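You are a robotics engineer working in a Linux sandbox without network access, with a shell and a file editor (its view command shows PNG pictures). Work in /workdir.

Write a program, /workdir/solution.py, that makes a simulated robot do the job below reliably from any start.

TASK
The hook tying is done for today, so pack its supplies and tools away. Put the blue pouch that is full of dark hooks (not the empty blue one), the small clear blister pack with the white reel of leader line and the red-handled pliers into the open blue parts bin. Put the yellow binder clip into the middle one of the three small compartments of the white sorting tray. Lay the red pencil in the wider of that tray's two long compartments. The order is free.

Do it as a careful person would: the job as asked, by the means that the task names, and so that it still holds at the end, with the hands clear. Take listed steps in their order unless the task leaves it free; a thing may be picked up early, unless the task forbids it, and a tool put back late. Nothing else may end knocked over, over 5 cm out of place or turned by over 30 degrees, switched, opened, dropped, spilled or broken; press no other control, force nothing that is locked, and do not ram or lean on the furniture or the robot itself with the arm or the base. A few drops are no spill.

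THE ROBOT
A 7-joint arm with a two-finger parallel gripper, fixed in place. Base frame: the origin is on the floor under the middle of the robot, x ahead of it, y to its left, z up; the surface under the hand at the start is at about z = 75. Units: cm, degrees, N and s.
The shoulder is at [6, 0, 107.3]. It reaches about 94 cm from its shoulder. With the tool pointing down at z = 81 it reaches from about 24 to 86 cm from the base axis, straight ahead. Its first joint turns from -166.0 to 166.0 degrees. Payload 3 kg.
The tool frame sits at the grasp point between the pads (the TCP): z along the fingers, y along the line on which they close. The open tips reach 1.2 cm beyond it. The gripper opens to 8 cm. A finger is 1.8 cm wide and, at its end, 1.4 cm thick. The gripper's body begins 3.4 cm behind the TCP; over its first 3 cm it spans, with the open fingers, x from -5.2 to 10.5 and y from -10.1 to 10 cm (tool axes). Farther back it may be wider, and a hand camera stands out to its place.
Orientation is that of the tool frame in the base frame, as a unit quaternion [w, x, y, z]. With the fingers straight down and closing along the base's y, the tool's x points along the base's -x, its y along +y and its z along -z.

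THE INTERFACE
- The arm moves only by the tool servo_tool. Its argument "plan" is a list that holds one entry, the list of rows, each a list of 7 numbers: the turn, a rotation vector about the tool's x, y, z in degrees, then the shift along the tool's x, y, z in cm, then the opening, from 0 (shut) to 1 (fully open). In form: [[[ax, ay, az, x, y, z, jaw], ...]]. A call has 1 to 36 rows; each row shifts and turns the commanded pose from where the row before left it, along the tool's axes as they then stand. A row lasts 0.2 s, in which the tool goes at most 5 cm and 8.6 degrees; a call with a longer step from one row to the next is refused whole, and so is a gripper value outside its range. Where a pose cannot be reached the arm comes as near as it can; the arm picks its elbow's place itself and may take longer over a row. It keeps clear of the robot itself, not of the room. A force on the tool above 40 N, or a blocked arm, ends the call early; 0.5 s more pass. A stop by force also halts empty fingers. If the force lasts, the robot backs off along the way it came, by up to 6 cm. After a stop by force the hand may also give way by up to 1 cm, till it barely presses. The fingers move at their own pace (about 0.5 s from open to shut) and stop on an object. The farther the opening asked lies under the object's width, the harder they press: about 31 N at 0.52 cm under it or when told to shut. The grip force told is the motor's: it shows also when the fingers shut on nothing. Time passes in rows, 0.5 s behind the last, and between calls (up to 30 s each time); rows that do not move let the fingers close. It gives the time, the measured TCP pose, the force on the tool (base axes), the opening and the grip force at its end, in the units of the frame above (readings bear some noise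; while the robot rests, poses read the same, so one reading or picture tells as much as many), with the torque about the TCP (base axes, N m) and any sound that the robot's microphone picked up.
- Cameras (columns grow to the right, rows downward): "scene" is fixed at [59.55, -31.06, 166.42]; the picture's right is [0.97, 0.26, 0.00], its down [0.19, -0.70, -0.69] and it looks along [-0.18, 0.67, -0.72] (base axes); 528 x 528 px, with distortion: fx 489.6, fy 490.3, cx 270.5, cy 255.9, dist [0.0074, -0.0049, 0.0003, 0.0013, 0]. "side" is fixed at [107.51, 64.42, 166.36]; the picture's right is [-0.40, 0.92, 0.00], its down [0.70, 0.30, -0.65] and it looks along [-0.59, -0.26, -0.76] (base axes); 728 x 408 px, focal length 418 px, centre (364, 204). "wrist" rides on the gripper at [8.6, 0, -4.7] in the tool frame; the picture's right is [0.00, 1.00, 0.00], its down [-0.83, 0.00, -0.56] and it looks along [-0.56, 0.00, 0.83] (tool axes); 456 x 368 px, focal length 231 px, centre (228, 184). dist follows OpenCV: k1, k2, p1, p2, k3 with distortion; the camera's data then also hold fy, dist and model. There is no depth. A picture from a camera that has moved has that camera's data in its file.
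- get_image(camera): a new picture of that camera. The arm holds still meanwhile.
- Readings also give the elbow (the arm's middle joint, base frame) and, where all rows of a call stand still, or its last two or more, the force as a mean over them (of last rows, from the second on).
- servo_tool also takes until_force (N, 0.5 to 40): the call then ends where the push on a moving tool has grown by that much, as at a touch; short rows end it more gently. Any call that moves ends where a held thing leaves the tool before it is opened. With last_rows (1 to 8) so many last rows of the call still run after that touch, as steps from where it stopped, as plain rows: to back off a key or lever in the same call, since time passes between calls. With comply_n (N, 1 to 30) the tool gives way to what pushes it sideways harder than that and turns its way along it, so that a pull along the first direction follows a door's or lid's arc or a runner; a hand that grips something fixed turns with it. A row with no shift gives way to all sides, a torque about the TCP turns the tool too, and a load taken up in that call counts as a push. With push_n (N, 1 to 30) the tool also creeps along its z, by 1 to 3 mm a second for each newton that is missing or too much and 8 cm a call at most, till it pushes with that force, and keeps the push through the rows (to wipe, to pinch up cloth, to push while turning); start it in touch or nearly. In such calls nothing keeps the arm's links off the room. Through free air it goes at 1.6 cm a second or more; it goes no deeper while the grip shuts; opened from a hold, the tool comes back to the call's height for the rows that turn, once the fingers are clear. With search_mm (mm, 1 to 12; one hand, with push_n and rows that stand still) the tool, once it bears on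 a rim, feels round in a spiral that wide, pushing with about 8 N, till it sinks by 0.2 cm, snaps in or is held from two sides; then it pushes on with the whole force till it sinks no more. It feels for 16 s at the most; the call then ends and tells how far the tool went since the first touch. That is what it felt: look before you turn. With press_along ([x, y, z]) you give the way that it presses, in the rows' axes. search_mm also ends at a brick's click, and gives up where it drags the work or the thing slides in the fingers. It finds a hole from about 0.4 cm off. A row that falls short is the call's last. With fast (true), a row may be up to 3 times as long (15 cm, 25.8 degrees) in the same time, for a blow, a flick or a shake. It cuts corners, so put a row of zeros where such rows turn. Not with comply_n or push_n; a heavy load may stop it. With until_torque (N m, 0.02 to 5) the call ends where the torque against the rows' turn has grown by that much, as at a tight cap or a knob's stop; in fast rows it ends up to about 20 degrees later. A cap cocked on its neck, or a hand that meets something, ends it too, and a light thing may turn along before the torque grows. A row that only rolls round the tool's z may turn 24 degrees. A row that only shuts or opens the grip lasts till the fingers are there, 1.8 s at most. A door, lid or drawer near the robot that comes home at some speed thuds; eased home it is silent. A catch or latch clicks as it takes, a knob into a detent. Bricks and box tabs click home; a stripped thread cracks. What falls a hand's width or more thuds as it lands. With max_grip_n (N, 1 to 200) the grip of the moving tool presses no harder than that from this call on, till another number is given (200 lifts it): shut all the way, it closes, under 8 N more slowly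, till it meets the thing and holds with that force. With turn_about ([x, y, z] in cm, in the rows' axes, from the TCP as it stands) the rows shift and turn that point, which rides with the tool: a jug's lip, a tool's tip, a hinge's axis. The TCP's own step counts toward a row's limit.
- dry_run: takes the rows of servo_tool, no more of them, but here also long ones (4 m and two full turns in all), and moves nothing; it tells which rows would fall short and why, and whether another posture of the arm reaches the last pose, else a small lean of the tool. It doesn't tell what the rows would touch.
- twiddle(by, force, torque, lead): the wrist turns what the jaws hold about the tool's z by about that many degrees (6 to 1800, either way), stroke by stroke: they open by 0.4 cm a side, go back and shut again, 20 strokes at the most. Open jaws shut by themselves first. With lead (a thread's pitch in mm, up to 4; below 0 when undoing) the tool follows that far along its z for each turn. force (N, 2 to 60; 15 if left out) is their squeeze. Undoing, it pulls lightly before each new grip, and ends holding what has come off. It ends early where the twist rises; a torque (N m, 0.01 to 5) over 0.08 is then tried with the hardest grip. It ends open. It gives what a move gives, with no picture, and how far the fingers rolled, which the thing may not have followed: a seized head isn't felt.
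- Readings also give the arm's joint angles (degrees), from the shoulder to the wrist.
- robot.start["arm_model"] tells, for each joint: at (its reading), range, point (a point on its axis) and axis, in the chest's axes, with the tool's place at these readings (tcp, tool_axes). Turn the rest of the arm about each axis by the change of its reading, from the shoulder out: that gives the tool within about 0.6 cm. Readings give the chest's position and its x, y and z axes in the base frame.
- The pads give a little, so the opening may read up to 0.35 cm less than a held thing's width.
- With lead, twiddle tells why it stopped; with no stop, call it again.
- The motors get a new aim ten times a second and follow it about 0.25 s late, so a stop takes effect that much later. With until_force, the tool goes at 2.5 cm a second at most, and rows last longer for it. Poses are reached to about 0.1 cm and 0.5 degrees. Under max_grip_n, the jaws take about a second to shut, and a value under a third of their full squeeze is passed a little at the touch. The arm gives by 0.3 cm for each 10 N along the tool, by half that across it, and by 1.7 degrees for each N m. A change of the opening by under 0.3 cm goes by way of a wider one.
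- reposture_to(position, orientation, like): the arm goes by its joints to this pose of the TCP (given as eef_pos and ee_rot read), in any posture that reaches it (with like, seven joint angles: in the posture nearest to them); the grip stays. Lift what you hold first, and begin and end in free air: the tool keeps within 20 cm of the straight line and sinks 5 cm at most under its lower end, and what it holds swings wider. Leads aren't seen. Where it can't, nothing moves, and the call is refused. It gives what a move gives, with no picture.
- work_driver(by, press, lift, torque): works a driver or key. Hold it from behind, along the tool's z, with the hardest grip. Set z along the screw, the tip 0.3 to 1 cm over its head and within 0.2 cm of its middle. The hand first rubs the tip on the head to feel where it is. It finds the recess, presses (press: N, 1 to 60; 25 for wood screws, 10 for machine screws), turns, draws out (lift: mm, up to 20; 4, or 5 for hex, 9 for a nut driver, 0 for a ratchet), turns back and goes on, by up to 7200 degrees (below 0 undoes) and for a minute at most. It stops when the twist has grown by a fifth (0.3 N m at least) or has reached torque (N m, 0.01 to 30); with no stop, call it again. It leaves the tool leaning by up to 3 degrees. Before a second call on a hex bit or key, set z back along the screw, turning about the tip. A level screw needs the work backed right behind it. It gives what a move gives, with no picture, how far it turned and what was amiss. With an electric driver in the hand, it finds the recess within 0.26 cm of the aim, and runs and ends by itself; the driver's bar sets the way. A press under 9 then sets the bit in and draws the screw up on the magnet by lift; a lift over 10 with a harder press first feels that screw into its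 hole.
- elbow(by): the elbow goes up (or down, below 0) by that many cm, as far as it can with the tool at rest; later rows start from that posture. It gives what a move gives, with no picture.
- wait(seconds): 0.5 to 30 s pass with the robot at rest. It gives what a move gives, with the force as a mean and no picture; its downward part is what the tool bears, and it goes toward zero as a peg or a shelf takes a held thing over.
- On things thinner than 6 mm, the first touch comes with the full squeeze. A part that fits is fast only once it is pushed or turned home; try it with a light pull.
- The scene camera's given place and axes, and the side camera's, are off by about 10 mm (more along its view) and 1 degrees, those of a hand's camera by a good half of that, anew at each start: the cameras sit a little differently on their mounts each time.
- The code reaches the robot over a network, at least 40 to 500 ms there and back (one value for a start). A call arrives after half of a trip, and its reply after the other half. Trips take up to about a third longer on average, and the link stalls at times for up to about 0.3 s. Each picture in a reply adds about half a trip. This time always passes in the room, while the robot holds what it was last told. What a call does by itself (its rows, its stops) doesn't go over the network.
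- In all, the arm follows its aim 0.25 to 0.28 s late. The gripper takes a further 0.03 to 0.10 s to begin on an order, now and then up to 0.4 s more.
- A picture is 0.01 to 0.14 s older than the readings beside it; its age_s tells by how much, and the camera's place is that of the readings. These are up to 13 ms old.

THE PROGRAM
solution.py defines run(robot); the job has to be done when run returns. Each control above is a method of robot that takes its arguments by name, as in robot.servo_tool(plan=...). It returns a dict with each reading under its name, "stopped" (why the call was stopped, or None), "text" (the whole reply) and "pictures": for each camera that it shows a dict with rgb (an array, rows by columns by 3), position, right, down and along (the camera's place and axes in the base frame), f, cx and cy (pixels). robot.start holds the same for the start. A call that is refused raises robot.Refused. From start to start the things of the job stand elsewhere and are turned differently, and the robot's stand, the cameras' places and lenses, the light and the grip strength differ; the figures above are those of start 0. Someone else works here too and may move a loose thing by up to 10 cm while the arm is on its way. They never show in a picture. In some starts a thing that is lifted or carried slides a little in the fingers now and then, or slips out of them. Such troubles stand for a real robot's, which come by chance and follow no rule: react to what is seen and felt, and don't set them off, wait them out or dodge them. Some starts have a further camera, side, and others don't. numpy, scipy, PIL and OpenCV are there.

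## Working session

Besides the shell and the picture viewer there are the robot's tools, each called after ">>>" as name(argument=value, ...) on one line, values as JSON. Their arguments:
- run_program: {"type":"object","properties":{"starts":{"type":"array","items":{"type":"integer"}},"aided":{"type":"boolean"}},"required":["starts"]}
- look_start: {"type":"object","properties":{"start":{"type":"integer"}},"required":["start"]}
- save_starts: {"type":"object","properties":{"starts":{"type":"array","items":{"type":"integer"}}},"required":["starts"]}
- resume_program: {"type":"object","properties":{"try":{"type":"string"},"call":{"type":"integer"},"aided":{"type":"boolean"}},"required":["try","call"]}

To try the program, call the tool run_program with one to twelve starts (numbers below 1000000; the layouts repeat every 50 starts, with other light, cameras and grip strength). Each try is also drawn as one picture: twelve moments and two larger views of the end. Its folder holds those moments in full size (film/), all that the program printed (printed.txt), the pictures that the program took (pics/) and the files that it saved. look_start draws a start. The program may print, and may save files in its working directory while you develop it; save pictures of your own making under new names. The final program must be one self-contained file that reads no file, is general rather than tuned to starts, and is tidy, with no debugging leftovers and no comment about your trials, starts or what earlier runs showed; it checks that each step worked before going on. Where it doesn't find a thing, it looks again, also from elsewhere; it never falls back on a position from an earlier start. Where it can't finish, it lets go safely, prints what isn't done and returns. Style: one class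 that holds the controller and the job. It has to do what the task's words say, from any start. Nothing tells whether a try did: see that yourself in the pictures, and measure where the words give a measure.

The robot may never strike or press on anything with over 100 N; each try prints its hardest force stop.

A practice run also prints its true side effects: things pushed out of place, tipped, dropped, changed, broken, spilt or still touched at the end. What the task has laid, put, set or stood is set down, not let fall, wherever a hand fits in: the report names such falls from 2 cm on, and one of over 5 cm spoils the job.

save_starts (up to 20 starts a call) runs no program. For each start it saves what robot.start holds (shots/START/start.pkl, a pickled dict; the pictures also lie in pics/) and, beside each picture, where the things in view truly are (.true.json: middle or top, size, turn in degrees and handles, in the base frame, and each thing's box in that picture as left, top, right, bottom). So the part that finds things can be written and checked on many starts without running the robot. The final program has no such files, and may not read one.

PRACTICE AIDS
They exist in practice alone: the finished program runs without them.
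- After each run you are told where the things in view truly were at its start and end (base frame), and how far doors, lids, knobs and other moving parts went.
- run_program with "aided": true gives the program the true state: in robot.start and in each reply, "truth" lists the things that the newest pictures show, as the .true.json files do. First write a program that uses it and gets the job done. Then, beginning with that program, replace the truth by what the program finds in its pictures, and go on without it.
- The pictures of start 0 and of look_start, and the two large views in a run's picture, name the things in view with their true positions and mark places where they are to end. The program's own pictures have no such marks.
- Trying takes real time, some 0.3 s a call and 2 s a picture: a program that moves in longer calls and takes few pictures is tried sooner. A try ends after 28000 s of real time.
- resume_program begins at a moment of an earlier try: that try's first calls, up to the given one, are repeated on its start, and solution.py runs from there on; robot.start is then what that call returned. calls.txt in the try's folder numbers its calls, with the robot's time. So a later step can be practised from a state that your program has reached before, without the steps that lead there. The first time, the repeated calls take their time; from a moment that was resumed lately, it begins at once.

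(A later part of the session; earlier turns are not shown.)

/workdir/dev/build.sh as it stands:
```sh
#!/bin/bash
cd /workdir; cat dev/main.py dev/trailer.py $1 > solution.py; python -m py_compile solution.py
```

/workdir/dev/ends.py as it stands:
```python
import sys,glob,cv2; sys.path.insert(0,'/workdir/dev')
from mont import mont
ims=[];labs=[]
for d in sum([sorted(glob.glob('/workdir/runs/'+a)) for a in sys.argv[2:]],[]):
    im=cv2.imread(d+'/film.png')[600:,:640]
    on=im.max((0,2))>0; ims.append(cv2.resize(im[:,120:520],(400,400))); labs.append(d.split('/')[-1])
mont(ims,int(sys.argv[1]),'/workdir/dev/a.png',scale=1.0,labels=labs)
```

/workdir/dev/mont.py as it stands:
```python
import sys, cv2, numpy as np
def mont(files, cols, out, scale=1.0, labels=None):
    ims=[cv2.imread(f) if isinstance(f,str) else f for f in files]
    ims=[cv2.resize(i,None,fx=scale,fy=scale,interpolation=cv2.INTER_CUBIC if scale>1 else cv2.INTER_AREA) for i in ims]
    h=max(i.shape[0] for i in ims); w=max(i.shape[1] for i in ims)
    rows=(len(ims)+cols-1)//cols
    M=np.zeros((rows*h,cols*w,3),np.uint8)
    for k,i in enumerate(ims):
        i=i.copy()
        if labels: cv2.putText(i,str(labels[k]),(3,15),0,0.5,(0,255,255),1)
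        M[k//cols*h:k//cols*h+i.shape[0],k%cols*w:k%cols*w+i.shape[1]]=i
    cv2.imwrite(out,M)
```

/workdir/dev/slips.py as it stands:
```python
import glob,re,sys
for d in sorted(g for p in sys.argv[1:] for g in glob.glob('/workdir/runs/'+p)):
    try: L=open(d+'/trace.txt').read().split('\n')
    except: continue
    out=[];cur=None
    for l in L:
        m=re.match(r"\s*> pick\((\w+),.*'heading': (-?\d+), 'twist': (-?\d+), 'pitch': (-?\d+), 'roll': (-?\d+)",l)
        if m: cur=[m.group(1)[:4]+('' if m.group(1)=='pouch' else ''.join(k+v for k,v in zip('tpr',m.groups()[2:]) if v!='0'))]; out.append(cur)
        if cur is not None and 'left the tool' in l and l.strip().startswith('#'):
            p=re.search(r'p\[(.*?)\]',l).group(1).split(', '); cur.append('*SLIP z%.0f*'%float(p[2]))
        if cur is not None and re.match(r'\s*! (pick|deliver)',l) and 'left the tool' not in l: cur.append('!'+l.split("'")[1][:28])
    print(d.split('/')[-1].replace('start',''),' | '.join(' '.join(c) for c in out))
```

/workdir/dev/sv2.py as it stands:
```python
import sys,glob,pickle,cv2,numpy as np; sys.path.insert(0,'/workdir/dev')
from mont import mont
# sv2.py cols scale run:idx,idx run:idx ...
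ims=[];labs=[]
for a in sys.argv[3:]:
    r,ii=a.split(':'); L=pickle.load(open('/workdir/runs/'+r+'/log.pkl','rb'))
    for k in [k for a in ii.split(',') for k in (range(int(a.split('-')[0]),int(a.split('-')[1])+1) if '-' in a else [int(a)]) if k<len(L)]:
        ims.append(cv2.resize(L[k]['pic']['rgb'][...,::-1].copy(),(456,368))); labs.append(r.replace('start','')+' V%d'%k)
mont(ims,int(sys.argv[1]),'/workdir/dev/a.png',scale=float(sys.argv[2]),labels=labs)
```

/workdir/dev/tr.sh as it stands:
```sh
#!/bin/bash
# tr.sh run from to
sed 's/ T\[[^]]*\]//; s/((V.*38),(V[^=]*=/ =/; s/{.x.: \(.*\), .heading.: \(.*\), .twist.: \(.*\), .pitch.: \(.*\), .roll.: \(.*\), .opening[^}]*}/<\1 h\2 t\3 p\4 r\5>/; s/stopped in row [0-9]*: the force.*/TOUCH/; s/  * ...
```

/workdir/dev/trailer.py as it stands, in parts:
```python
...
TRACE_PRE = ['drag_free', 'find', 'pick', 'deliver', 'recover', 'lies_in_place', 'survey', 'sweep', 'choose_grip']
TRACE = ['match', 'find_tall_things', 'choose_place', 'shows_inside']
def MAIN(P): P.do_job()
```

```bash
cd /workdir; sed -i "s/^TRACE = \['match',/TRACE = ['choose_drag', 'match',/" dev/trailer.py; dev/build.sh
```

```text
(no output)
```

>>> run_program(starts=[17,31,67,81,70,78], aided=true)

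```text
start 17: the program ran to its end; ended at 452 s after 193 calls; force stops 0; side effects: none; picture: runs/026_start17/film.png
truly, at the start (base frame, cm): hook pouch middle [54.0, 63.8, 76.0]; blue bin top [54.7, 35.1, 75.4], turned 153.0 degrees; leader line pack middle [25.6, 61.4, 76.0], turned 12.0 degrees; rig tray top [2.8, 75.9, 75.4], turned -153.0 degrees; pliers middle [39.0, 42.8, 75.8], turned -123.0 degrees; pencil middle [71.6, 48.6, 75.4], turned 159.0 degrees; rig tray top [5.5, 70.7, 75.4], turned -153.0 degrees; clip jaw middle [12.2, 55.7, 75.9], turned to -0.0 degrees (shut 0.0, open 24.0); parts bin middle [54.7, 35.1, 81.2], turned 153.0 degrees
truly, at the end (base frame, cm): hook pouch middle [56.5, 38.8, 79.9]; leader line pack middle [56.9, 36.9, 77.8], turned 63.0 degrees; binder clip middle [2.6, 76.0, 75.8], turned 117.0 degrees; rig tray top [2.8, 75.9, 75.4], turned -153.0 degrees; pliers middle [54.1, 36.3, 76.2], turned -117.0 degrees; pencil middle [6.2, 70.9, 75.8], turned -153.0 degrees; rig tray top [5.5, 70.7, 75.4], turned -153.0 degrees; sorting tray middle [4.5, 72.5, 76.7], turned -153.0 degrees; clip jaw middle [3.1, 75.1, 76.3], turned to -0.0 degrees (shut 0.0, open 24.0)
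truly, parts that move: clip jaw turns from 0 (shut) to 24 (open) degrees: -0 at the start, -0 to -0 on the way, -0 at the end
Trouble: stopped in row 8: the held thing left the tool; the commanded pose is now the measured one
Trouble: stopped in row 14: the held thing left the tool; the commanded pose is now the measured one
Trouble: stopped in row 9: the held thing left the tool; the commanded pose is now the measured one
Everything is put away.

start 31: the program ran to its end; ended at 296 s after 138 calls; force stops 0; side effects: none; picture: runs/026_start31/film.png
truly, at the start (base frame, cm): hook pouch middle [54.0, 63.8, 76.0]; leader line pack middle [43.1, 49.9, 76.0], turned 99.0 degrees; binder clip middle [27.7, 51.0, 75.4], turned -141.0 degrees; rig tray top [7.5, 70.7, 75.4], turned -156.0 degrees; pliers middle [51.6, 39.0, 75.8], turned -154.0 degrees; pencil middle [73.0, 45.5, 75.4], turned -11.0 degrees; rig tray top [9.9, 65.2, 75.4], turned -156.0 degrees; clip jaw middle [28.5, 51.7, 75.9], turned to -0.0 degrees (shut 0.0, open 24.0)
truly, at the end (base frame, cm): hook pouch middle [71.2, 25.7, 79.4]; leader line pack middle [69.7, 25.5, 77.8], turned -33.0 degrees; binder clip middle [7.5, 70.8, 75.8], turned 114.0 degrees; rig tray top [7.5, 70.7, 75.4], turned -156.0 degrees; pliers middle [68.0, 26.7, 76.2], turned -33.0 degrees; pencil middle [9.0, 65.1, 75.8], turned 25.0 degrees; rig tray top [9.9, 65.3, 75.4], turned -156.0 degrees; sorting tray middle [9.0, 67.2, 76.7], turned -156.0 degrees; clip jaw middle [7.9, 69.9, 76.3], turned to -0.0 degrees (shut 0.0, open 24.0)
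truly, parts that move: clip jaw turns from 0 (shut) to 24 (open) degrees: -0 at the start, -0 to -0 on the way, -0 at the end
Everything is put away.

start 67: the program ran to its end; ended at 360 s after 151 calls; force stops 1, the hardest at 40 N; side effects: pencil was let fall 3 cm into its place; picture: runs/026_start67/film.png
truly, at the start (base frame, cm): hook pouch middle [54.0, 63.8, 76.0]; blue bin top [54.7, 35.1, 75.4], turned 153.0 degrees; leader line pack middle [25.6, 61.4, 76.0], turned 12.0 degrees; rig tray top [2.8, 75.9, 75.4], turned -153.0 degrees; pliers middle [39.0, 42.8, 75.8], turned -123.0 degrees; pencil middle [71.6, 48.6, 75.4], turned 159.0 degrees; rig tray top [5.5, 70.7, 75.4], turned -153.0 degrees; parts bin middle [54.7, 35.1, 81.2], turned 153.0 degrees
truly, at the end (base frame, cm): hook pouch middle [54.9, 37.6, 80.0]; blue bin top [54.7, 35.1, 75.4], turned 153.0 degrees; leader line pack middle [57.1, 37.0, 77.8], turned 61.0 degrees; binder clip middle [2.8, 75.5, 75.8], turned 117.0 degrees; rig tray top [2.7, 75.9, 75.4], turned -153.0 degrees; pliers middle [55.7, 35.5, 76.2], turned 59.0 degrees; pencil middle [6.2, 71.1, 75.8], turned -153.0 degrees; rig tray top [5.4, 70.6, 75.4], turned -153.0 degrees; sorting tray middle [4.5, 72.5, 76.7], turned -153.0 degrees; clip jaw middle [3.3, 74.6, 76.3], turned to -0.0 degrees (shut 0.0, open 24.0)
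truly, parts that move: clip jaw turns from 0 (shut) to 24 (open) degrees: -0 at the start, -0 to -0 on the way, -0 at the end
Trouble: no proper hold on the pencil
Everything is put away.

start 81: the program ran to its end; ended at 686 s after 325 calls; force stops 0; side effects: none; picture: runs/026_start81/film.png
truly, at the start (base frame, cm): hook pouch middle [54.0, 63.8, 76.0]; blue bin top [67.6, 27.7, 75.4], turned 57.0 degrees; leader line pack middle [43.0, 49.9, 76.0], turned 99.0 degrees; binder clip middle [27.7, 51.0, 75.4], turned -141.0 degrees; rig tray top [7.5, 70.7, 75.4], turned -156.0 degrees; pliers middle [51.5, 39.1, 75.8], turned -154.0 degrees; pencil middle [73.0, 45.6, 75.4], turned -11.0 degrees; rig tray top [9.9, 65.2, 75.4], turned -156.0 degrees
truly, at the end (base frame, cm): hook pouch middle [63.1, 44.6, 76.2]; blue bin top [67.6, 27.7, 75.4], turned 57.0 degrees; leader line pack middle [67.6, 27.0, 77.9], turned 140.0 degrees; binder clip middle [7.3, 70.5, 75.8], turned 115.0 degrees; rig tray top [7.5, 70.7, 75.4], turned -156.0 degrees; pliers middle [67.4, 26.9, 76.2], turned -34.0 degrees; pencil middle [9.5, 65.3, 75.8], turned 23.0 degrees; rig tray top [9.8, 65.2, 75.4], turned -156.0 degrees; parts bin middle [67.6, 27.7, 81.2], turned 57.0 degrees
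truly, parts that move: clip jaw turns from 0 (shut) to 24 (open) degrees: -0 at the start, -0 to -0 on the way, -0 at the end
Trouble: the pack did not stay in place
Trouble: stopped in row 18: the held thing left the tool; the commanded pose is now the measured one
Trouble: stopped in row 22: the held thing left the tool; the commanded pose is now the measured one
Trouble: stopped in row 16: the held thing left the tool; the commanded pose is now the measured one
Trouble: the pouch did not stay in place
Trouble: the pouch did not stay in place
Trouble: the pouch did not stay in place
Trouble: the pouch did not stay in place
Trouble: the pouch did not stay in place
Trouble: the pouch did not stay in place
Trouble: the pouch did not stay in place
Trouble: the pouch did not stay in place
Trouble: the pouch did not stay in place
Trouble: the pouch did not stay in place
Trouble: the pouch did not stay in place
Not put away: pouch

start 70: the program ran to its end; ended at 348 s after 145 calls; force stops 0; side effects: none; picture: runs/026_start70/film.png
truly, at the start (base frame, cm): hook pouch middle [54.0, 63.8, 76.0]; blue bin top [73.7, 11.3, 75.4], turned -115.0 degrees; leader line pack middle [27.9, 57.9, 76.0], turned -46.0 degrees; binder clip middle [23.9, 40.6, 75.4], turned 0.0 degrees; rig tray top [3.8, 78.7, 75.4], turned 132.0 degrees; pliers middle [42.5, 37.8, 75.8], turned -127.0 degrees; pencil middle [82.7, 37.4, 75.4], turned 126.0 degrees; rig tray top [-0.6, 74.8, 75.4], turned 132.0 degrees; clip jaw middle [22.9, 40.6, 75.9], turned to -0.0 degrees (shut 0.0, open 24.0)
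truly, at the end (base frame, cm): hook pouch middle [71.5, 12.1, 80.1]; blue bin top [73.7, 11.3, 75.4], turned -115.0 degrees; leader line pack middle [70.9, 11.1, 77.8], turned 155.0 degrees; binder clip middle [3.3, 78.2, 75.8], turned -138.0 degrees; rig tray top [3.8, 78.7, 75.4], turned 132.0 degrees; pliers middle [72.9, 10.8, 76.2], turned -25.0 degrees; pencil middle [0.0, 74.2, 75.8], turned 134.0 degrees; rig tray top [-0.6, 74.8, 75.4], turned 132.0 degrees; sorting tray middle [1.0, 76.2, 76.7], turned 132.0 degrees
truly, parts that move: clip jaw turns from 0 (shut) to 24 (open) degrees: -0 at the start, -0 to -0 on the way, -0 at the end
Trouble: no proper hold on the pencil
Everything is put away.

start 78: the program ran to its end; ended at 303 s after 134 calls; force stops 0; side effects: none; picture: runs/026_start78/film.png
truly, at the start (base frame, cm): hook pouch middle [83.3, -3.1, 76.0]; blue bin top [63.2, -42.6, 75.4], turned 83.0 degrees; leader line pack middle [65.0, 9.1, 76.0], turned -16.0 degrees; binder clip middle [46.1, -11.1, 75.4], turned 178.0 degrees; rig tray top [55.2, 37.9, 75.4], turned -97.0 degrees; pliers middle [56.3, -17.6, 75.8], turned -171.0 degrees; pencil middle [83.4, -34.1, 75.4], turned 86.0 degrees; rig tray top [61.1, 37.1, 75.4], turned -97.0 degrees; parts bin middle [63.2, -42.6, 81.2], turned 83.0 degrees; clip jaw middle [47.1, -11.1, 75.9], turned to -0.0 degrees (shut 0.0, open 24.0)
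truly, at the end (base frame, cm): hook pouch middle [65.4, -42.0, 79.9]; blue bin top [63.2, -42.6, 75.4], turned 83.0 degrees; leader line pack middle [65.6, -44.2, 77.8], turned -7.0 degrees; binder clip middle [55.2, 38.1, 75.8], turned 84.0 degrees; rig tray top [55.4, 37.8, 75.4], turned -97.0 degrees; pliers middle [64.0, -41.9, 76.2], turned 173.0 degrees; pencil middle [61.1, 36.6, 75.8], turned 81.0 degrees; rig tray top [61.3, 37.1, 75.4], turned -97.0 degrees; clip jaw middle [55.1, 37.1, 76.3], turned to -0.0 degrees (shut 0.0, open 24.0); sorting tray middle [59.2, 37.4, 76.7], turned -97.0 degrees
truly, parts that move: clip jaw turns from 0 (shut) to 24 (open) degrees: -0 at the start, -0 to -0 on the way, -0 at the end
Everything is put away.
```

```bash
cd /workdir; for d in runs/026_*; do echo "== $d"; W=140 dev/tr.sh ${d#runs/} | grep "match(pliers\|choose_drag\|> pick(pliers\|> pick(pencil\|^ *! " | cut -c1-110; done; python dev/ends.py 3 "026*"
```

```text
== runs/026_start17
 match(pliers,V16,[ 39.53 42.19 75. 238. ],14) = (0.91,[ 39.57 42.31 75. 237.14])
 choose_drag(pliers) = ([44.14 42.76 76.67],R,[-4.76 1.53 0. ])
 match(pliers,V18,[ 37.19 43.08 75. 237.14],14) = (0.78,[ 36.22 50.05 75. 208.93])
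 match(pliers,V19,[ 36.22 50.05 75. 208.93],14) = (0.78,[ 36.41 50.15 75. 209.18])
> pick(pliers,<-0.3 h0 t0 p0 r0>)
! deliver RuntimeError('stopped in row 8: the held thing left the tool; the commanded pose is now the measured
 match(pliers,V23,[ 36.35 50.31 75.15 207.65],14) = (0.91,[ 36.08 50.23 75. 204.17])
> pick(pliers,<-1.5 h0 t0 p0 r0>)
! deliver RuntimeError('stopped in row 14: the held thing left the tool; the commanded pose is now the measure
 match(pliers,V27,[ 38.37 48.47 75.2 204.11],14) = (0.90,[ 40.34 46.9 75. 169.54])
> pick(pliers,<-1.5 h180 t0 p0 r0>)
! deliver RuntimeError('stopped in row 9: the held thing left the tool; the commanded pose is now the measured
 match(pliers,V31,[ 40.34 46.91 75.06 169.29],14) = (0.90,[ 40.84 46.66 75. 170.43])
> pick(pliers,<-1.5 h180 t0 p-10 r0>)
> pick(pencil,<-4 h0 t15 p20 r0>)
== runs/026_start31
 match(pliers,V16,[ 51.73 38.54 75. 203. ],14) = (0.89,[ 51.85 38.4 75. 205.79])
 choose_drag(pliers) = ([52.62 34.58 76.65],R,[-3.27 3.79 0. ])
 match(pliers,V18,[ 50.22 40.3 75. 205.79],14) = (0.89,[ 50.47 42.15 75. 178.05])
> pick(pliers,<-1.5 h180 t0 p-10 r0>)
> pick(pencil,<6 h0 t45 p0 r0>)
== runs/026_start67
 match(pliers,V16,[ 39.62 42.18 75. 238. ],14) = (0.89,[ 39.62 42.37 75. 237.03])
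 choose_drag(pliers) = ([44.19 42.81 76.67],R,[-4.76 1.54 0. ])
 match(pliers,V18,[ 37.24 43.14 75. 237.03],14) = (0.77,[ 35.12 47.85 75. 222.03])
 match(pliers,V19,[ 35.12 47.85 75. 222.03],14) = (0.77,[ 35.11 47.88 75. 221.85])
> pick(pliers,<-0.3 h0 t0 p0 r0>)
> pick(pencil,<-4 h0 t30 p20 r0>)
! pick RuntimeError('no proper hold on the pencil')
> pick(pencil,<0 h0 t15 p10 r0>)
== runs/026_start70
 match(pliers,V16,[ 43.06 37.12 75. 231. ],14) = (0.91,[ 43.15 37.13 75. 233.3 ])
> pick(pliers,<-1.5 h0 t0 p0 r0>)
> pick(pencil,<-4 h0 t45 p35 r0>)
! pick RuntimeError('no proper hold on the pencil')
> pick(pencil,<6 h0 t15 p10 r6>)
== runs/026_start78
 match(pliers,V20,[ 56.42 -18.34 75. 189. ],14) = (0.90,[ 56.26 -18.41 75. 189.01])
> pick(pliers,<-1.5 h180 t0 p0 r0>)
> pick(pencil,<6 h0 t15 p28 r0>)
== runs/026_start81
 match(pliers,V16,[ 52.28 38.28 75. 210. ],14) = (0.90,[ 51.9 38.39 75. 206.38])
 choose_drag(pliers) = ([52.71 34.59 76.65],R,[-3.31 3.75 0. ])
 match(pliers,V18,[ 50.25 40.27 75. 206.38],14) = (0.90,[ 50.78 42.12 75. 179.41])
> pick(pliers,<-1.5 h180 t0 p-10 r0>)
! pick RuntimeError('the pack did not stay in place')
! deliver RuntimeError('stopped in row 18: the held thing left the tool; the commanded pose is now the measure
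! deliver RuntimeError('stopped in row 22: the held thing left the tool; the commanded pose is now the measure
! deliver RuntimeError('stopped in row 16: the held thing left the tool; the commanded pose is now the measure
! pick RuntimeError('the pouch did not stay in place')
! pick RuntimeError('the pouch did not stay in place')
! pick RuntimeError('the pouch did not stay in place')
! pick RuntimeError('the pouch did not stay in place')
! pick RuntimeError('the pouch did not stay in place')
> pick(pencil,<0 h0 t45 p10 r0>)
! pick RuntimeError('the pouch did not stay in place')
! pick RuntimeError('the pouch did not stay in place')
! pick RuntimeError('the pouch did not stay in place')
! pick RuntimeError('the pouch did not stay in place')
! pick RuntimeError('the pouch did not stay in place')
! pick RuntimeError('the pouch did not stay in place')
```

View /workdir/dev/a.png

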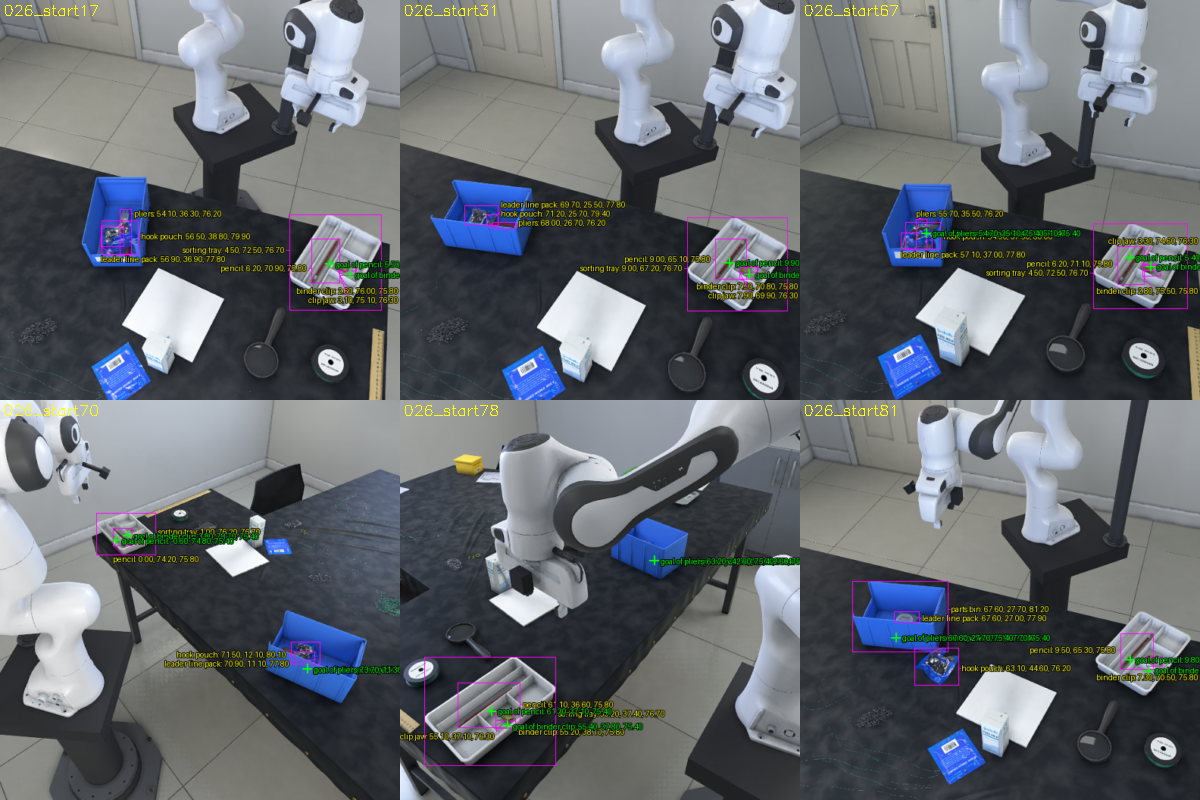

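```bash
cd /workdir; W=150 dev/tr.sh 026_start81 | sed 's/ q\[[^]]*\]//' | awk '/> find\(pouch/{n++} n>=2&&n<=5' | grep -v "^find\|> choose_grip\|choose_place\|find = \|elbow\|choose_grip" | cut -c1-120 | head -64; echo; W=150 dev/tr.sh 026_start17 | sed 's/ q\[[^]]*\]//' | awk '/> drag_free/{f=1} /> lies_in_place/{f=0} f&&!d{print} /> lies_in_place/{d=1}' | grep -v "find\|> choose_grip\|choose_place\|elbow\|choose_grip\|bin,V" | cut -c1-110 | head -56
```

```text
> find(pouch)
 #155 t349 p[57.97, 59.64, 95.24] g8.01 F[0.4, -0.2, -0.2] 
 match(pouch,V57,[54.72 62.97 75. 1.96],14) = (0.79,[54.76 62.98 75. 3.72])
> pick(pouch,<0 h195 t0 p16 r0>)
 #157 t359 p[54.84, 62.79, 86.09] g8.01 F[0.4, 0.4, 0.3] 
 #158 t360 p[54.77, 62.82, 85.39] g8.01 F[-0.3, 0.4, -0.2] 
 #160 t363 p[54.84, 62.76, 79.75] g8.01 F[0.0, 0.8, -0.5] 
 #162 t366 p[54.83, 62.73, 77.36] g8.01 F[0.6, 0.5, -0.1] 
 #163 t368 p[54.87, 62.78, 77.31] g8.01 F[0.1, -0.2, 0.6] TOUCH
 #164 t370 p[54.83, 62.78, 77.24] g8.02 F[1.2, -0.5, 4.4] 
 #165 t375 p[54.82, 62.87, 77.3] g2.32 F[-0.5, -0.5, 4.0] 
 #166 t377 p[54.83, 62.79, 78.98] g1.53 F[-0.3, 0.6, -0.3] 
 #167 t379 p[54.76, 62.81, 85.0] g1.53 F[0.1, 0.3, 0.7] 
> deliver(pouch,<0 h195 t0 p16 r0>)
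 #169 t384 p[61.73, 45.53, 96.5] g0.00 F[1.4, -1.5, -0.8] stopped in row 16: the held thing left the tool; the command 
! deliver RuntimeError('stopped in row 16: the held thing left the tool; the commanded pose is now the measured one')
> recover(pouch)
 #170 t386 p[61.63, 45.72, 96.47] g0.00 F[-0.6, 0.4, 0.2] 
 #171 t387 p[61.63, 45.72, 96.47] g4.01 F[0.1, -0.4, 0.3] 
 #172 t389 p[61.52, 45.71, 102.45] g4.01 F[0.7, -0.2, 0.4] 
> find(bin)
 #173 t392 p[64.52, 31.24, 102.33] g8.03 F[-0.9, 0.0, -0.6] 
 match(bin,V61,[67.66 27.75 75. 57.15],14) = (0.98,[67.66 27.74 75. 57.23])
> find(pouch)
 #175 t395 p[55.48, 56.69, 95.18] g8.03 F[-0.1, 0.8, 0.2] 
 match(pouch,V62,[58.7 53.16 75.01 4.23],14) = (0.66,[62.5 44.68 75. 4.58])
 #177 t398 p[64.65, 42.52, 98.45] g8.03 F[0.1, 0.5, -1.3] 
 match(pouch,V63,[62.5 44.68 75. 4.58],14) = (0.68,[62.23 44.32 75. 9.28])
> pick(pouch,<0 h45 t0 p8 r6>)
 #179 t404 p[62.17, 44.65, 85.92] g8.03 F[-0.1, -0.5, -0.6] 
 #181 t406 p[62.21, 44.8, 80.22] g8.03 F[0.4, 0.7, 0.5] 
! pick RuntimeError('the pouch did not stay in place')
> recover(pouch)
 #183 t409 p[62.2, 44.82, 86.19] g8.03 F[0.1, 0.5, -0.2] 
> find(bin)
 #184 t412 p[68.01, 32.36, 102.23] g8.03 F[0.2, 0.0, 0.0] 
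 match(bin,V66,[67.66 27.74 75. 57.23],14) = (0.97,[67.63 27.71 75.03 57.21])
> find(pouch)
 #186 t416 p[60.32, 48.73, 95.26] g8.03 F[0.1, 0.2, 0.3] 
 match(pouch,V67,[62.33 44.54 74.96 9.71],14) = (0.72,[62.41 44.76 75. 2.74])
> pick(pouch,<0 h45 t0 p16 r0>)
 #188 t421 p[62.46, 45.01, 85.44] g8.03 F[-0.3, 0.1, 0.2] 
 #190 t424 p[62.48, 45.03, 79.69] g8.03 F[-0.3, -0.4, -0.1] 
! pick RuntimeError('the pouch did not stay in place')
> recover(pouch)
 #192 t427 p[62.44, 45.03, 85.72] g8.03 F[0.1, 0.6, -0.2] 
> find(bin)
 #193 t430 p[67.73, 32.3, 102.33] g8.03 F[0.0, 0.4, -0.5] 
 match(bin,V70,[67.63 27.71 75.03 57.21],14) = (0.98,[67.63 27.72 75. 57.27])
> find(pouch)
 #195 t433 p[60.14, 48.88, 95.23] g8.03 F[-0.4, 1.1, -0.3] 
 match(pouch,V71,[62.41 44.76 74.54 2.89],14) = (0.73,[62.41 44.48 75. 3.23])
> pick(pouch,<0 h45 t0 p16 r0>)
 #197 t439 p[62.39, 44.69, 85.31] g8.03 F[0.4, 0.0, -0.6] 
 #199 t441 p[62.37, 44.98, 79.71] g8.03 F[1.1, -0.6, -0.4] 
! pick RuntimeError('the pouch did not stay in place')
> recover(pouch)
 #201 t444 p[62.35, 45.0, 85.72] g8.03 F[-1.1, 0.4, -0.3] 
> find(bin)
 #202 t447 p[67.75, 32.32, 102.3] g8.03 F[0.0, 0.5, -0.1] 
 match(bin,V74,[67.63 27.72 75. 57.27],14) = (0.98,[67.65 27.73 75. 57.22])

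> drag_free(pliers)
 choose_drag(pliers) = ([44.14 42.76 76.67],R,[-4.76 1.53 0. ])
 #36 t98 p[44.03, 42.93, 85.67] g0.02 F[-0.5, 0.0, -1.0] 
 #37 t100 p[44.2, 42.95, 79.99] g0.02 F[0.6, 0.5, 0.4] 
 #38 t104 p[44.14, 42.9, 76.71] g0.02 F[-0.5, 0.2, -0.2] 
 #39 t108 p[39.37, 44.5, 76.6] g0.02 F[0.0, 0.3, -0.5] 
 #40 t110 p[39.37, 44.45, 78.66] g0.02 F[0.0, -0.6, 0.3] 
> recover(pliers)
 #41 t112 p[39.38, 44.46, 78.65] g1.18 F[-0.3, -0.3, 0.7] 
 #42 t114 p[39.25, 44.49, 84.57] g1.18 F[-1.0, 0.1, 0.3] 
 #43 t117 p[52.36, 39.01, 102.27] g8.00 F[-0.2, -0.2, 0.9] 
 #45 t120 p[34.9, 47.13, 92.25] g8.00 F[-0.5, 0.3, -0.7] 
 match(pliers,V18,[ 37.19 43.08 75. 237.14],14) = (0.78,[ 36.22 50.05 75. 208.93])
 #47 t126 p[37.36, 48.12, 95.68] g8.00 F[0.4, -0.3, 0.4] 
 match(pliers,V19,[ 36.22 50.05 75. 208.93],14) = (0.78,[ 36.41 50.15 75. 209.18])
> pick(pliers,<-0.3 h0 t0 p0 r0>)
 #49 t135 p[36.59, 50.44, 85.23] g8.00 F[-0.2, 0.1, 0.1] 
 #51 t138 p[36.54, 50.63, 79.77] g8.00 F[0.2, -1.1, 0.3] 
 #53 t141 p[36.54, 50.64, 77.35] g8.00 F[0.4, 0.5, 0.7] 
 #54 t143 p[36.51, 50.64, 76.76] g8.00 F[-0.2, 0.7, 0.1] TOUCH
 #55 t144 p[36.53, 50.63, 77.13] g8.00 F[0.2, -0.5, 0.1] 
 #56 t146 p[36.54, 50.62, 77.09] g4.97 F[-0.1, 0.4, -1.0] 
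 #57 t148 p[36.5, 50.55, 79.12] g4.97 F[-0.2, -0.6, -2.3] 
> deliver(pliers,<-0.3 h0 t0 p0 r0>)
 #58 t151 p[39.39, 47.98, 89.89] g0.02 F[0.1, -1.6, 1.0] stopped in row 8: the held thing left the tool; the c
! deliver RuntimeError('stopped in row 8: the held thing left the tool; the commanded pose is now the measured
> recover(pliers)
 #59 t152 p[39.35, 48.02, 89.83] g0.02 F[0.2, 0.5, 0.2] 
 #60 t154 p[39.35, 48.02, 89.83] g1.20 F[-0.6, -0.6, 0.3] 
 #61 t156 p[39.38, 48.1, 95.97] g1.20 F[0.1, -0.2, 0.1] 
 #62 t160 p[52.03, 38.8, 102.27] g8.00 F[0.4, 0.3, 0.2] 
 #64 t163 p[33.7, 54.1, 92.35] g8.00 F[-0.2, 0.3, 1.3] 
 match(pliers,V23,[ 36.35 50.31 75.15 207.65],14) = (0.91,[ 36.08 50.23 75. 204.17])
> pick(pliers,<-1.5 h0 t0 p0 r0>)
 #66 t170 p[37.48, 50.88, 85.2] g8.00 F[-0.6, -0.1, -0.2] 
 #69 t175 p[37.4, 50.9, 79.79] g8.00 F[-0.7, 0.0, 0.3] 
 #71 t177 p[37.36, 50.97, 77.36] g8.00 F[0.6, -0.1, 0.7] 
 #72 t180 p[37.4, 50.93, 76.41] g8.00 F[-0.1, 0.2, 0.6] 
 #73 t181 p[37.45, 50.92, 76.43] g8.00 F[-0.2, 0.4, 0.2] 
 #74 t183 p[37.49, 50.89, 76.45] g5.20 F[0.3, -0.1, 0.0] 
 #75 t185 p[37.39, 50.93, 78.45] g5.21 F[-0.6, 0.1, -2.4] 
> deliver(pliers,<-1.5 h0 t0 p0 r0>)
 #76 t189 p[44.81, 43.61, 90.66] g0.00 F[1.0, -0.9, 0.6] stopped in row 14: the held thing left the tool; the 
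! deliver RuntimeError('stopped in row 14: the held thing left the tool; the commanded pose is now the measure
> recover(pliers)
 #77 t190 p[44.74, 43.63, 90.68] g0.00 F[1.2, 0.1, -0.8] 
 #78 t192 p[44.74, 43.63, 90.68] g1.19 F[0.9, 0.8, -0.4] 
 #79 t194 p[44.76, 43.64, 96.68] g1.19 F[0.2, -0.3, 0.6] 
 #80 t196 p[52.26, 39.05, 102.38] g8.01 F[1.0, 0.4, 0.4] 
 #82 t200 p[35.8, 52.21, 92.43] g8.01 F[0.0, 0.4, 0.2] 
 match(pliers,V27,[ 38.37 48.47 75.2 204.11],14) = (0.90,[ 40.34 46.9 75. 169.54])
> pick(pliers,<-1.5 h180 t0 p0 r0>)
 #84 t208 p[41.66, 46.59, 85.3] g8.01 F[0.3, 0.6, -0.3] 
 #86 t211 p[41.65, 46.55, 79.79] g8.01 F[0.5, 0.2, 0.9] 
 #88 t214 p[41.59, 46.61, 77.38] g8.01 F[-0.2, -0.1, -0.3] 
 #89 t216 p[41.69, 46.62, 76.52] g8.01 F[0.2, 0.1, 0.1] 
```

```bash
cd /workdir; python dev/slips.py "02[0-6]*" | tail -40 | cut -c1-150; python dev/sv2.py 4 0.7 026_start81:60,62,63,64,65,67,68,69 026_start17:18,20,21,22
```

```text
020_16 plie !the pliers did not stay in p | pliep10 | pack | pouc | clipp10 | penc
020_17 pliet-30p20r-6 !the pliers did not stay in p | plie | pack | pouc | clip | penct15p20
020_18 plie | packp10 | clip | pencp-10
020_19 plie | packp10 !the pack did not stay in pla | packp10 | pouc | clip | penc
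020_20 plie | pack | pouc | clipp10 | penct45p35 !no proper hold on the pencil | penc
020_21 plie | pack | pouc | clip | pencp-10 *SLIP z85* | penc
020_22 pliet15 !the pliers did not stay in p | plie | pack | pouc | clip | penc
020_23 plie | packp-10 | pouc | clipp10 | pencp10
020_24 plie | pack | pouc | clip | penct30p28
021_12 
021_16 
021_17 
021_18 
021_68 
022_25 plier-6 | pack !the pack did not stay in pla | pack | pouc | clip | penc
022_26 pliep10 | pack | pouc | clipp10 | penct-30p-10
022_27 plie | pack | pouc | clip | penc
022_28 plie | pack | pouc | clipp-10 *SLIP z81* | clipp10 | penct15p28
022_29 plie | pack | pouc | clip | penc !the pencil did not stay in p | penc
022_30 pliep10 | pack | pouc | clipp10 | penct-15p35
022_31 pliet-30p-10 | pack | pouc | clip | penct45 !the pencil did not stay in p | pencp20
022_32 plie *SLIP z94* | pliet-30p-10 !a finger landed on something | pliet-30p-10 !a finger landed on something | pliet-30p-10r6 !no proper hold on t
022_33 pliep10 | pack !the pack did not stay in pla | pack | pouc | clip | penc
022_34 pliep10 | pack | pouc | clipp-10 | penc !the pencil did not stay in p | penc
023_29 
023_33 
024_29 
024_33 
025_17 plie | pack !the pack did not stay in pla | pack *SLIP z91* | pack | pouc | clip | penct15p20
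025_20 plie | pack !the pack did not stay in pla | pack | pouc | clipp10 | penct45p35 !no proper hold on the pencil | penct30p10
025_30 pliep10 | pack | pouc | clipp10 | penct-15p35
025_31 pack | pouc | clip | penct45 | pliep20
025_32 plie | pack | pouc | clip | penc *SLIP z81* | penc *SLIP z81* | penc
025_33 pliep10 !the pliers did not stay in p | pliep10 | pack *SLIP z93* | packp10r-6 | pouc | clip | penc
026_17 plie *SLIP z90* | plie *SLIP z91* | plie *SLIP z91* | pliep-10 | pack | pouc | clip | penct15p20
026_31 pliep-10 | pack | pouc | clip | penct45
026_67 plie | pack | pouc | clip | penct30p20 !no proper hold on the pencil | penct15p10
026_70 plie | pack | pouc | clipp10 | penct45p35 !no proper hold on the pencil | penct15p10r6
026_78 plie | pack | pouc | clipp-10 | penct15p28
026_81 pliep-10 | pack !the pack did not stay in pla | pack *SLIP z91* | pack *SLIP z94* | pouc *SLIP z96* | pouc !the pouch did not stay in pl | pouc
```

View /workdir/dev/a.png

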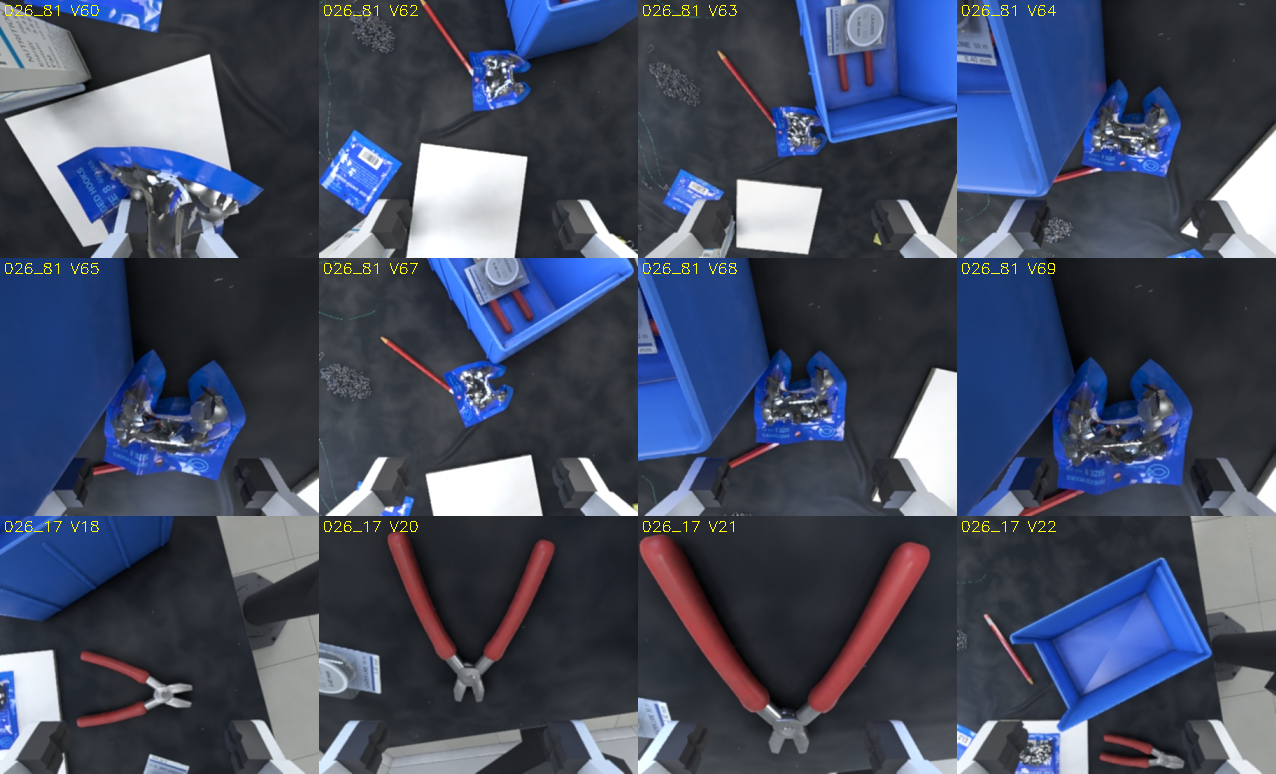

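```bash
cd /workdir; for s in 026_start67 026_start70; do W=150 dev/tr.sh $s | sed 's/ q\[[^]]*\]//' | awk '/> pick\(pencil/{f=1} /> lies_in_place\(pencil/{f=0} f' | grep -v "find\|> choose_grip\|elbow\|choose_grip\|tray,V" | cut -c1-120; done; grep -n "match(pencil" runs/026_start67/trace.txt runs/026_start70/trace.txt | cut -c1-70
```

```text
> pick(pencil,<-4 h0 t30 p20 r0>)
 #120 t296 p[74.96, 47.26, 85.52] g3.79 F[-0.3, 0.9, -0.7] 
 #122 t298 p[74.81, 47.19, 79.83] g3.79 F[0.4, -0.5, 1.0] 
 #124 t301 p[74.7, 47.38, 77.2] g3.79 F[-0.1, 1.2, -0.8] 
 #125 t303 p[74.82, 47.33, 76.47] g3.79 F[-0.4, -0.9, 0.2] 
 #126 t304 p[74.9, 47.24, 76.47] g3.79 F[0.2, 1.2, 0.4] 
 #127 t306 p[75.02, 47.36, 77.18] g0.00 F[0.7, 0.3, 5.2] TOUCH
 #128 t307 p[74.99, 47.21, 77.16] g0.00 F[0.7, -0.1, 3.4] 
 #129 t308 p[74.99, 47.21, 77.16] g0.00 F[1.1, -1.3, 2.8] 
! pick RuntimeError('no proper hold on the pencil')
> recover(pencil)
 #130 t310 p[75.01, 47.29, 77.15] g1.22 F[1.3, 0.3, 2.5] 
 #131 t312 p[74.97, 47.27, 82.94] g1.22 F[0.1, 0.2, 0.5] 
 #132 t317 p[-0.08, 71.84, 94.74] g8.00 F[-0.1, -0.1, -0.5] 
 #134 t323 p[66.84, 49.82, 92.5] g8.00 F[0.2, 0.4, 0.0] 
 match(pencil,V44,[ 71.28 48.68 75.11 159.39],14) = (0.98,[ 71.06 49.12 75. 172.37])
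 choose_place(pencil,<0 h0 t15 p10 r0>) = ([ 5.31 70.65 79.73],R)
> pick(pencil,<0 h0 t15 p10 r0>)
 #136 t329 p[70.96, 49.05, 85.39] g3.23 F[-0.1, 0.4, 0.4] 
 #138 t332 p[70.98, 49.23, 79.82] g3.23 F[-0.4, -0.1, 0.0] 
 #140 t334 p[70.89, 49.15, 77.39] g3.23 F[0.7, -0.2, 0.7] 
 #141 t336 p[70.73, 49.19, 76.4] g3.23 F[0.4, 0.2, -0.6] 
 #142 t338 p[70.74, 49.17, 76.42] g0.55 F[0.1, 0.5, 0.9] 
 #143 t340 p[70.92, 49.15, 78.28] g0.55 F[-0.4, 0.3, -0.4] 
> deliver(pencil,<0 h0 t15 p10 r0>)
 choose_place(pencil,<0 h0 t15 p10 r0>) = ([ 5.31 70.65 79.73],R)
 #144 t347 p[5.32, 70.72, 84.47] g0.55 F[-0.4, 0.1, -0.2] 
 #146 t350 p[5.47, 70.66, 79.92] g0.55 F[-0.3, 1.1, 0.2] 
 #147 t352 p[5.47, 70.65, 79.93] g1.74 F[0.1, -0.5, 0.7] 
 #148 t354 p[5.47, 70.6, 84.64] g1.74 F[-0.2, -0.6, 0.0] 
> pick(pencil,<-4 h0 t45 p35 r0>)
 #115 t284 p[84.23, 34.79, 85.63] g4.42 F[-0.2, 0.7, 0.1] 
 #117 t286 p[84.39, 34.7, 79.91] g4.42 F[-1.1, 0.0, 0.9] 
 #119 t288 p[84.37, 34.84, 77.58] g4.42 F[1.0, -0.4, -0.6] 
 #120 t290 p[84.34, 34.8, 76.67] g4.42 F[0.4, 1.2, -0.7] 
 #121 t292 p[84.36, 34.67, 76.54] g4.42 F[-0.8, 0.4, 0.2] 
 #122 t294 p[84.49, 34.87, 77.19] g0.00 F[0.1, 0.2, 10.1] 
! pick RuntimeError('no proper hold on the pencil')
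> recover(pencil)
 #123 t296 p[84.49, 34.89, 77.21] g1.21 F[0.4, 0.1, -0.4] 
 #124 t298 p[84.36, 34.76, 82.62] g1.21 F[0.4, -0.3, 0.3] 
 #125 t304 p[-3.63, 75.61, 95.42] g7.98 F[-0.4, 0.4, 0.5] 
 #127 t310 p[78.15, 39.19, 92.56] g7.98 F[-0.8, -0.6, -0.6] 
 match(pencil,V41,[ 82.39 37.58 75. 126.89],14) = (0.51,[ 81.49 37.06 75. 138.48])
 choose_place(pencil,<6 h0 t15 p20 r0>) = None
 choose_place(pencil,<6 h0 t15 p28 r0>) = None
 choose_place(pencil,<6 h0 t15 p35 r0>) = None
 choose_place(pencil,<4 h0 t15 p28 r0>) = None
 choose_place(pencil,<4 h0 t15 p35 r0>) = None
 choose_place(pencil,<4 h0 t30 p20 r0>) = None
 choose_place(pencil,<6 h0 t0 p20 r6>) = None
 choose_place(pencil,<6 h0 t0 p28 r6>) = None
 choose_place(pencil,<6 h0 t15 p10 r6>) = ([-4.42 79.04 79.84],R)
> pick(pencil,<6 h0 t15 p10 r6>)
 #129 t314 p[76.78, 41.39, 85.68] g3.22 F[0.1, 1.3, 0.3] 
 #131 t317 p[76.8, 41.35, 80.16] g3.22 F[0.3, 0.1, -0.2] 
 #133 t319 p[76.86, 41.35, 77.63] g3.22 F[-0.3, 0.5, 0.4] 
 #134 t321 p[76.8, 41.34, 76.83] g3.22 F[0.0, -0.6, -0.2] 
 #135 t323 p[76.83, 41.23, 76.66] g3.22 F[0.2, 0.0, -0.1] TOUCH
 #136 t325 p[76.83, 41.23, 76.68] g0.60 F[0.5, 0.1, 0.8] 
 #137 t326 p[76.86, 41.3, 78.65] g0.60 F[0.3, 0.0, -0.5] 
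> deliver(pencil,<6 h0 t15 p10 r6>)
 choose_place(pencil,<6 h0 t15 p10 r6>) = ([-4.42 79.04 79.84],R)
 #138 t334 p[-4.64, 78.74, 84.51] g0.60 F[-0.3, 0.5, 0.8] 
 #140 t338 p[-4.7, 78.77, 79.96] g0.60 F[0.6, 0.7, 0.1] 
 #141 t339 p[-4.71, 78.77, 79.97] g1.82 F[0.4, 0.5, 0.3] 
 #142 t341 p[-4.67, 78.8, 84.58] g1.82 F[-0.6, 0.5, -0.9] 
runs/026_start67/trace.txt:158:  match(pencil,V40,[ 71.37  48.68  75. 
runs/026_start67/trace.txt:182:  match(pencil,V44,[ 71.28  48.68  75.1
runs/026_start67/trace.txt:203:  match(pencil,V48,[  4.49  72.57  74.9
runs/026_start70/trace.txt:145:  match(pencil,V37,[ 82.    36.96  75. 
runs/026_start70/trace.txt:179:  match(pencil,V41,[ 82.39  37.58  75. 
runs/026_start70/trace.txt:209:  match(pencil,V45,[  1.05  76.08  74.9
```

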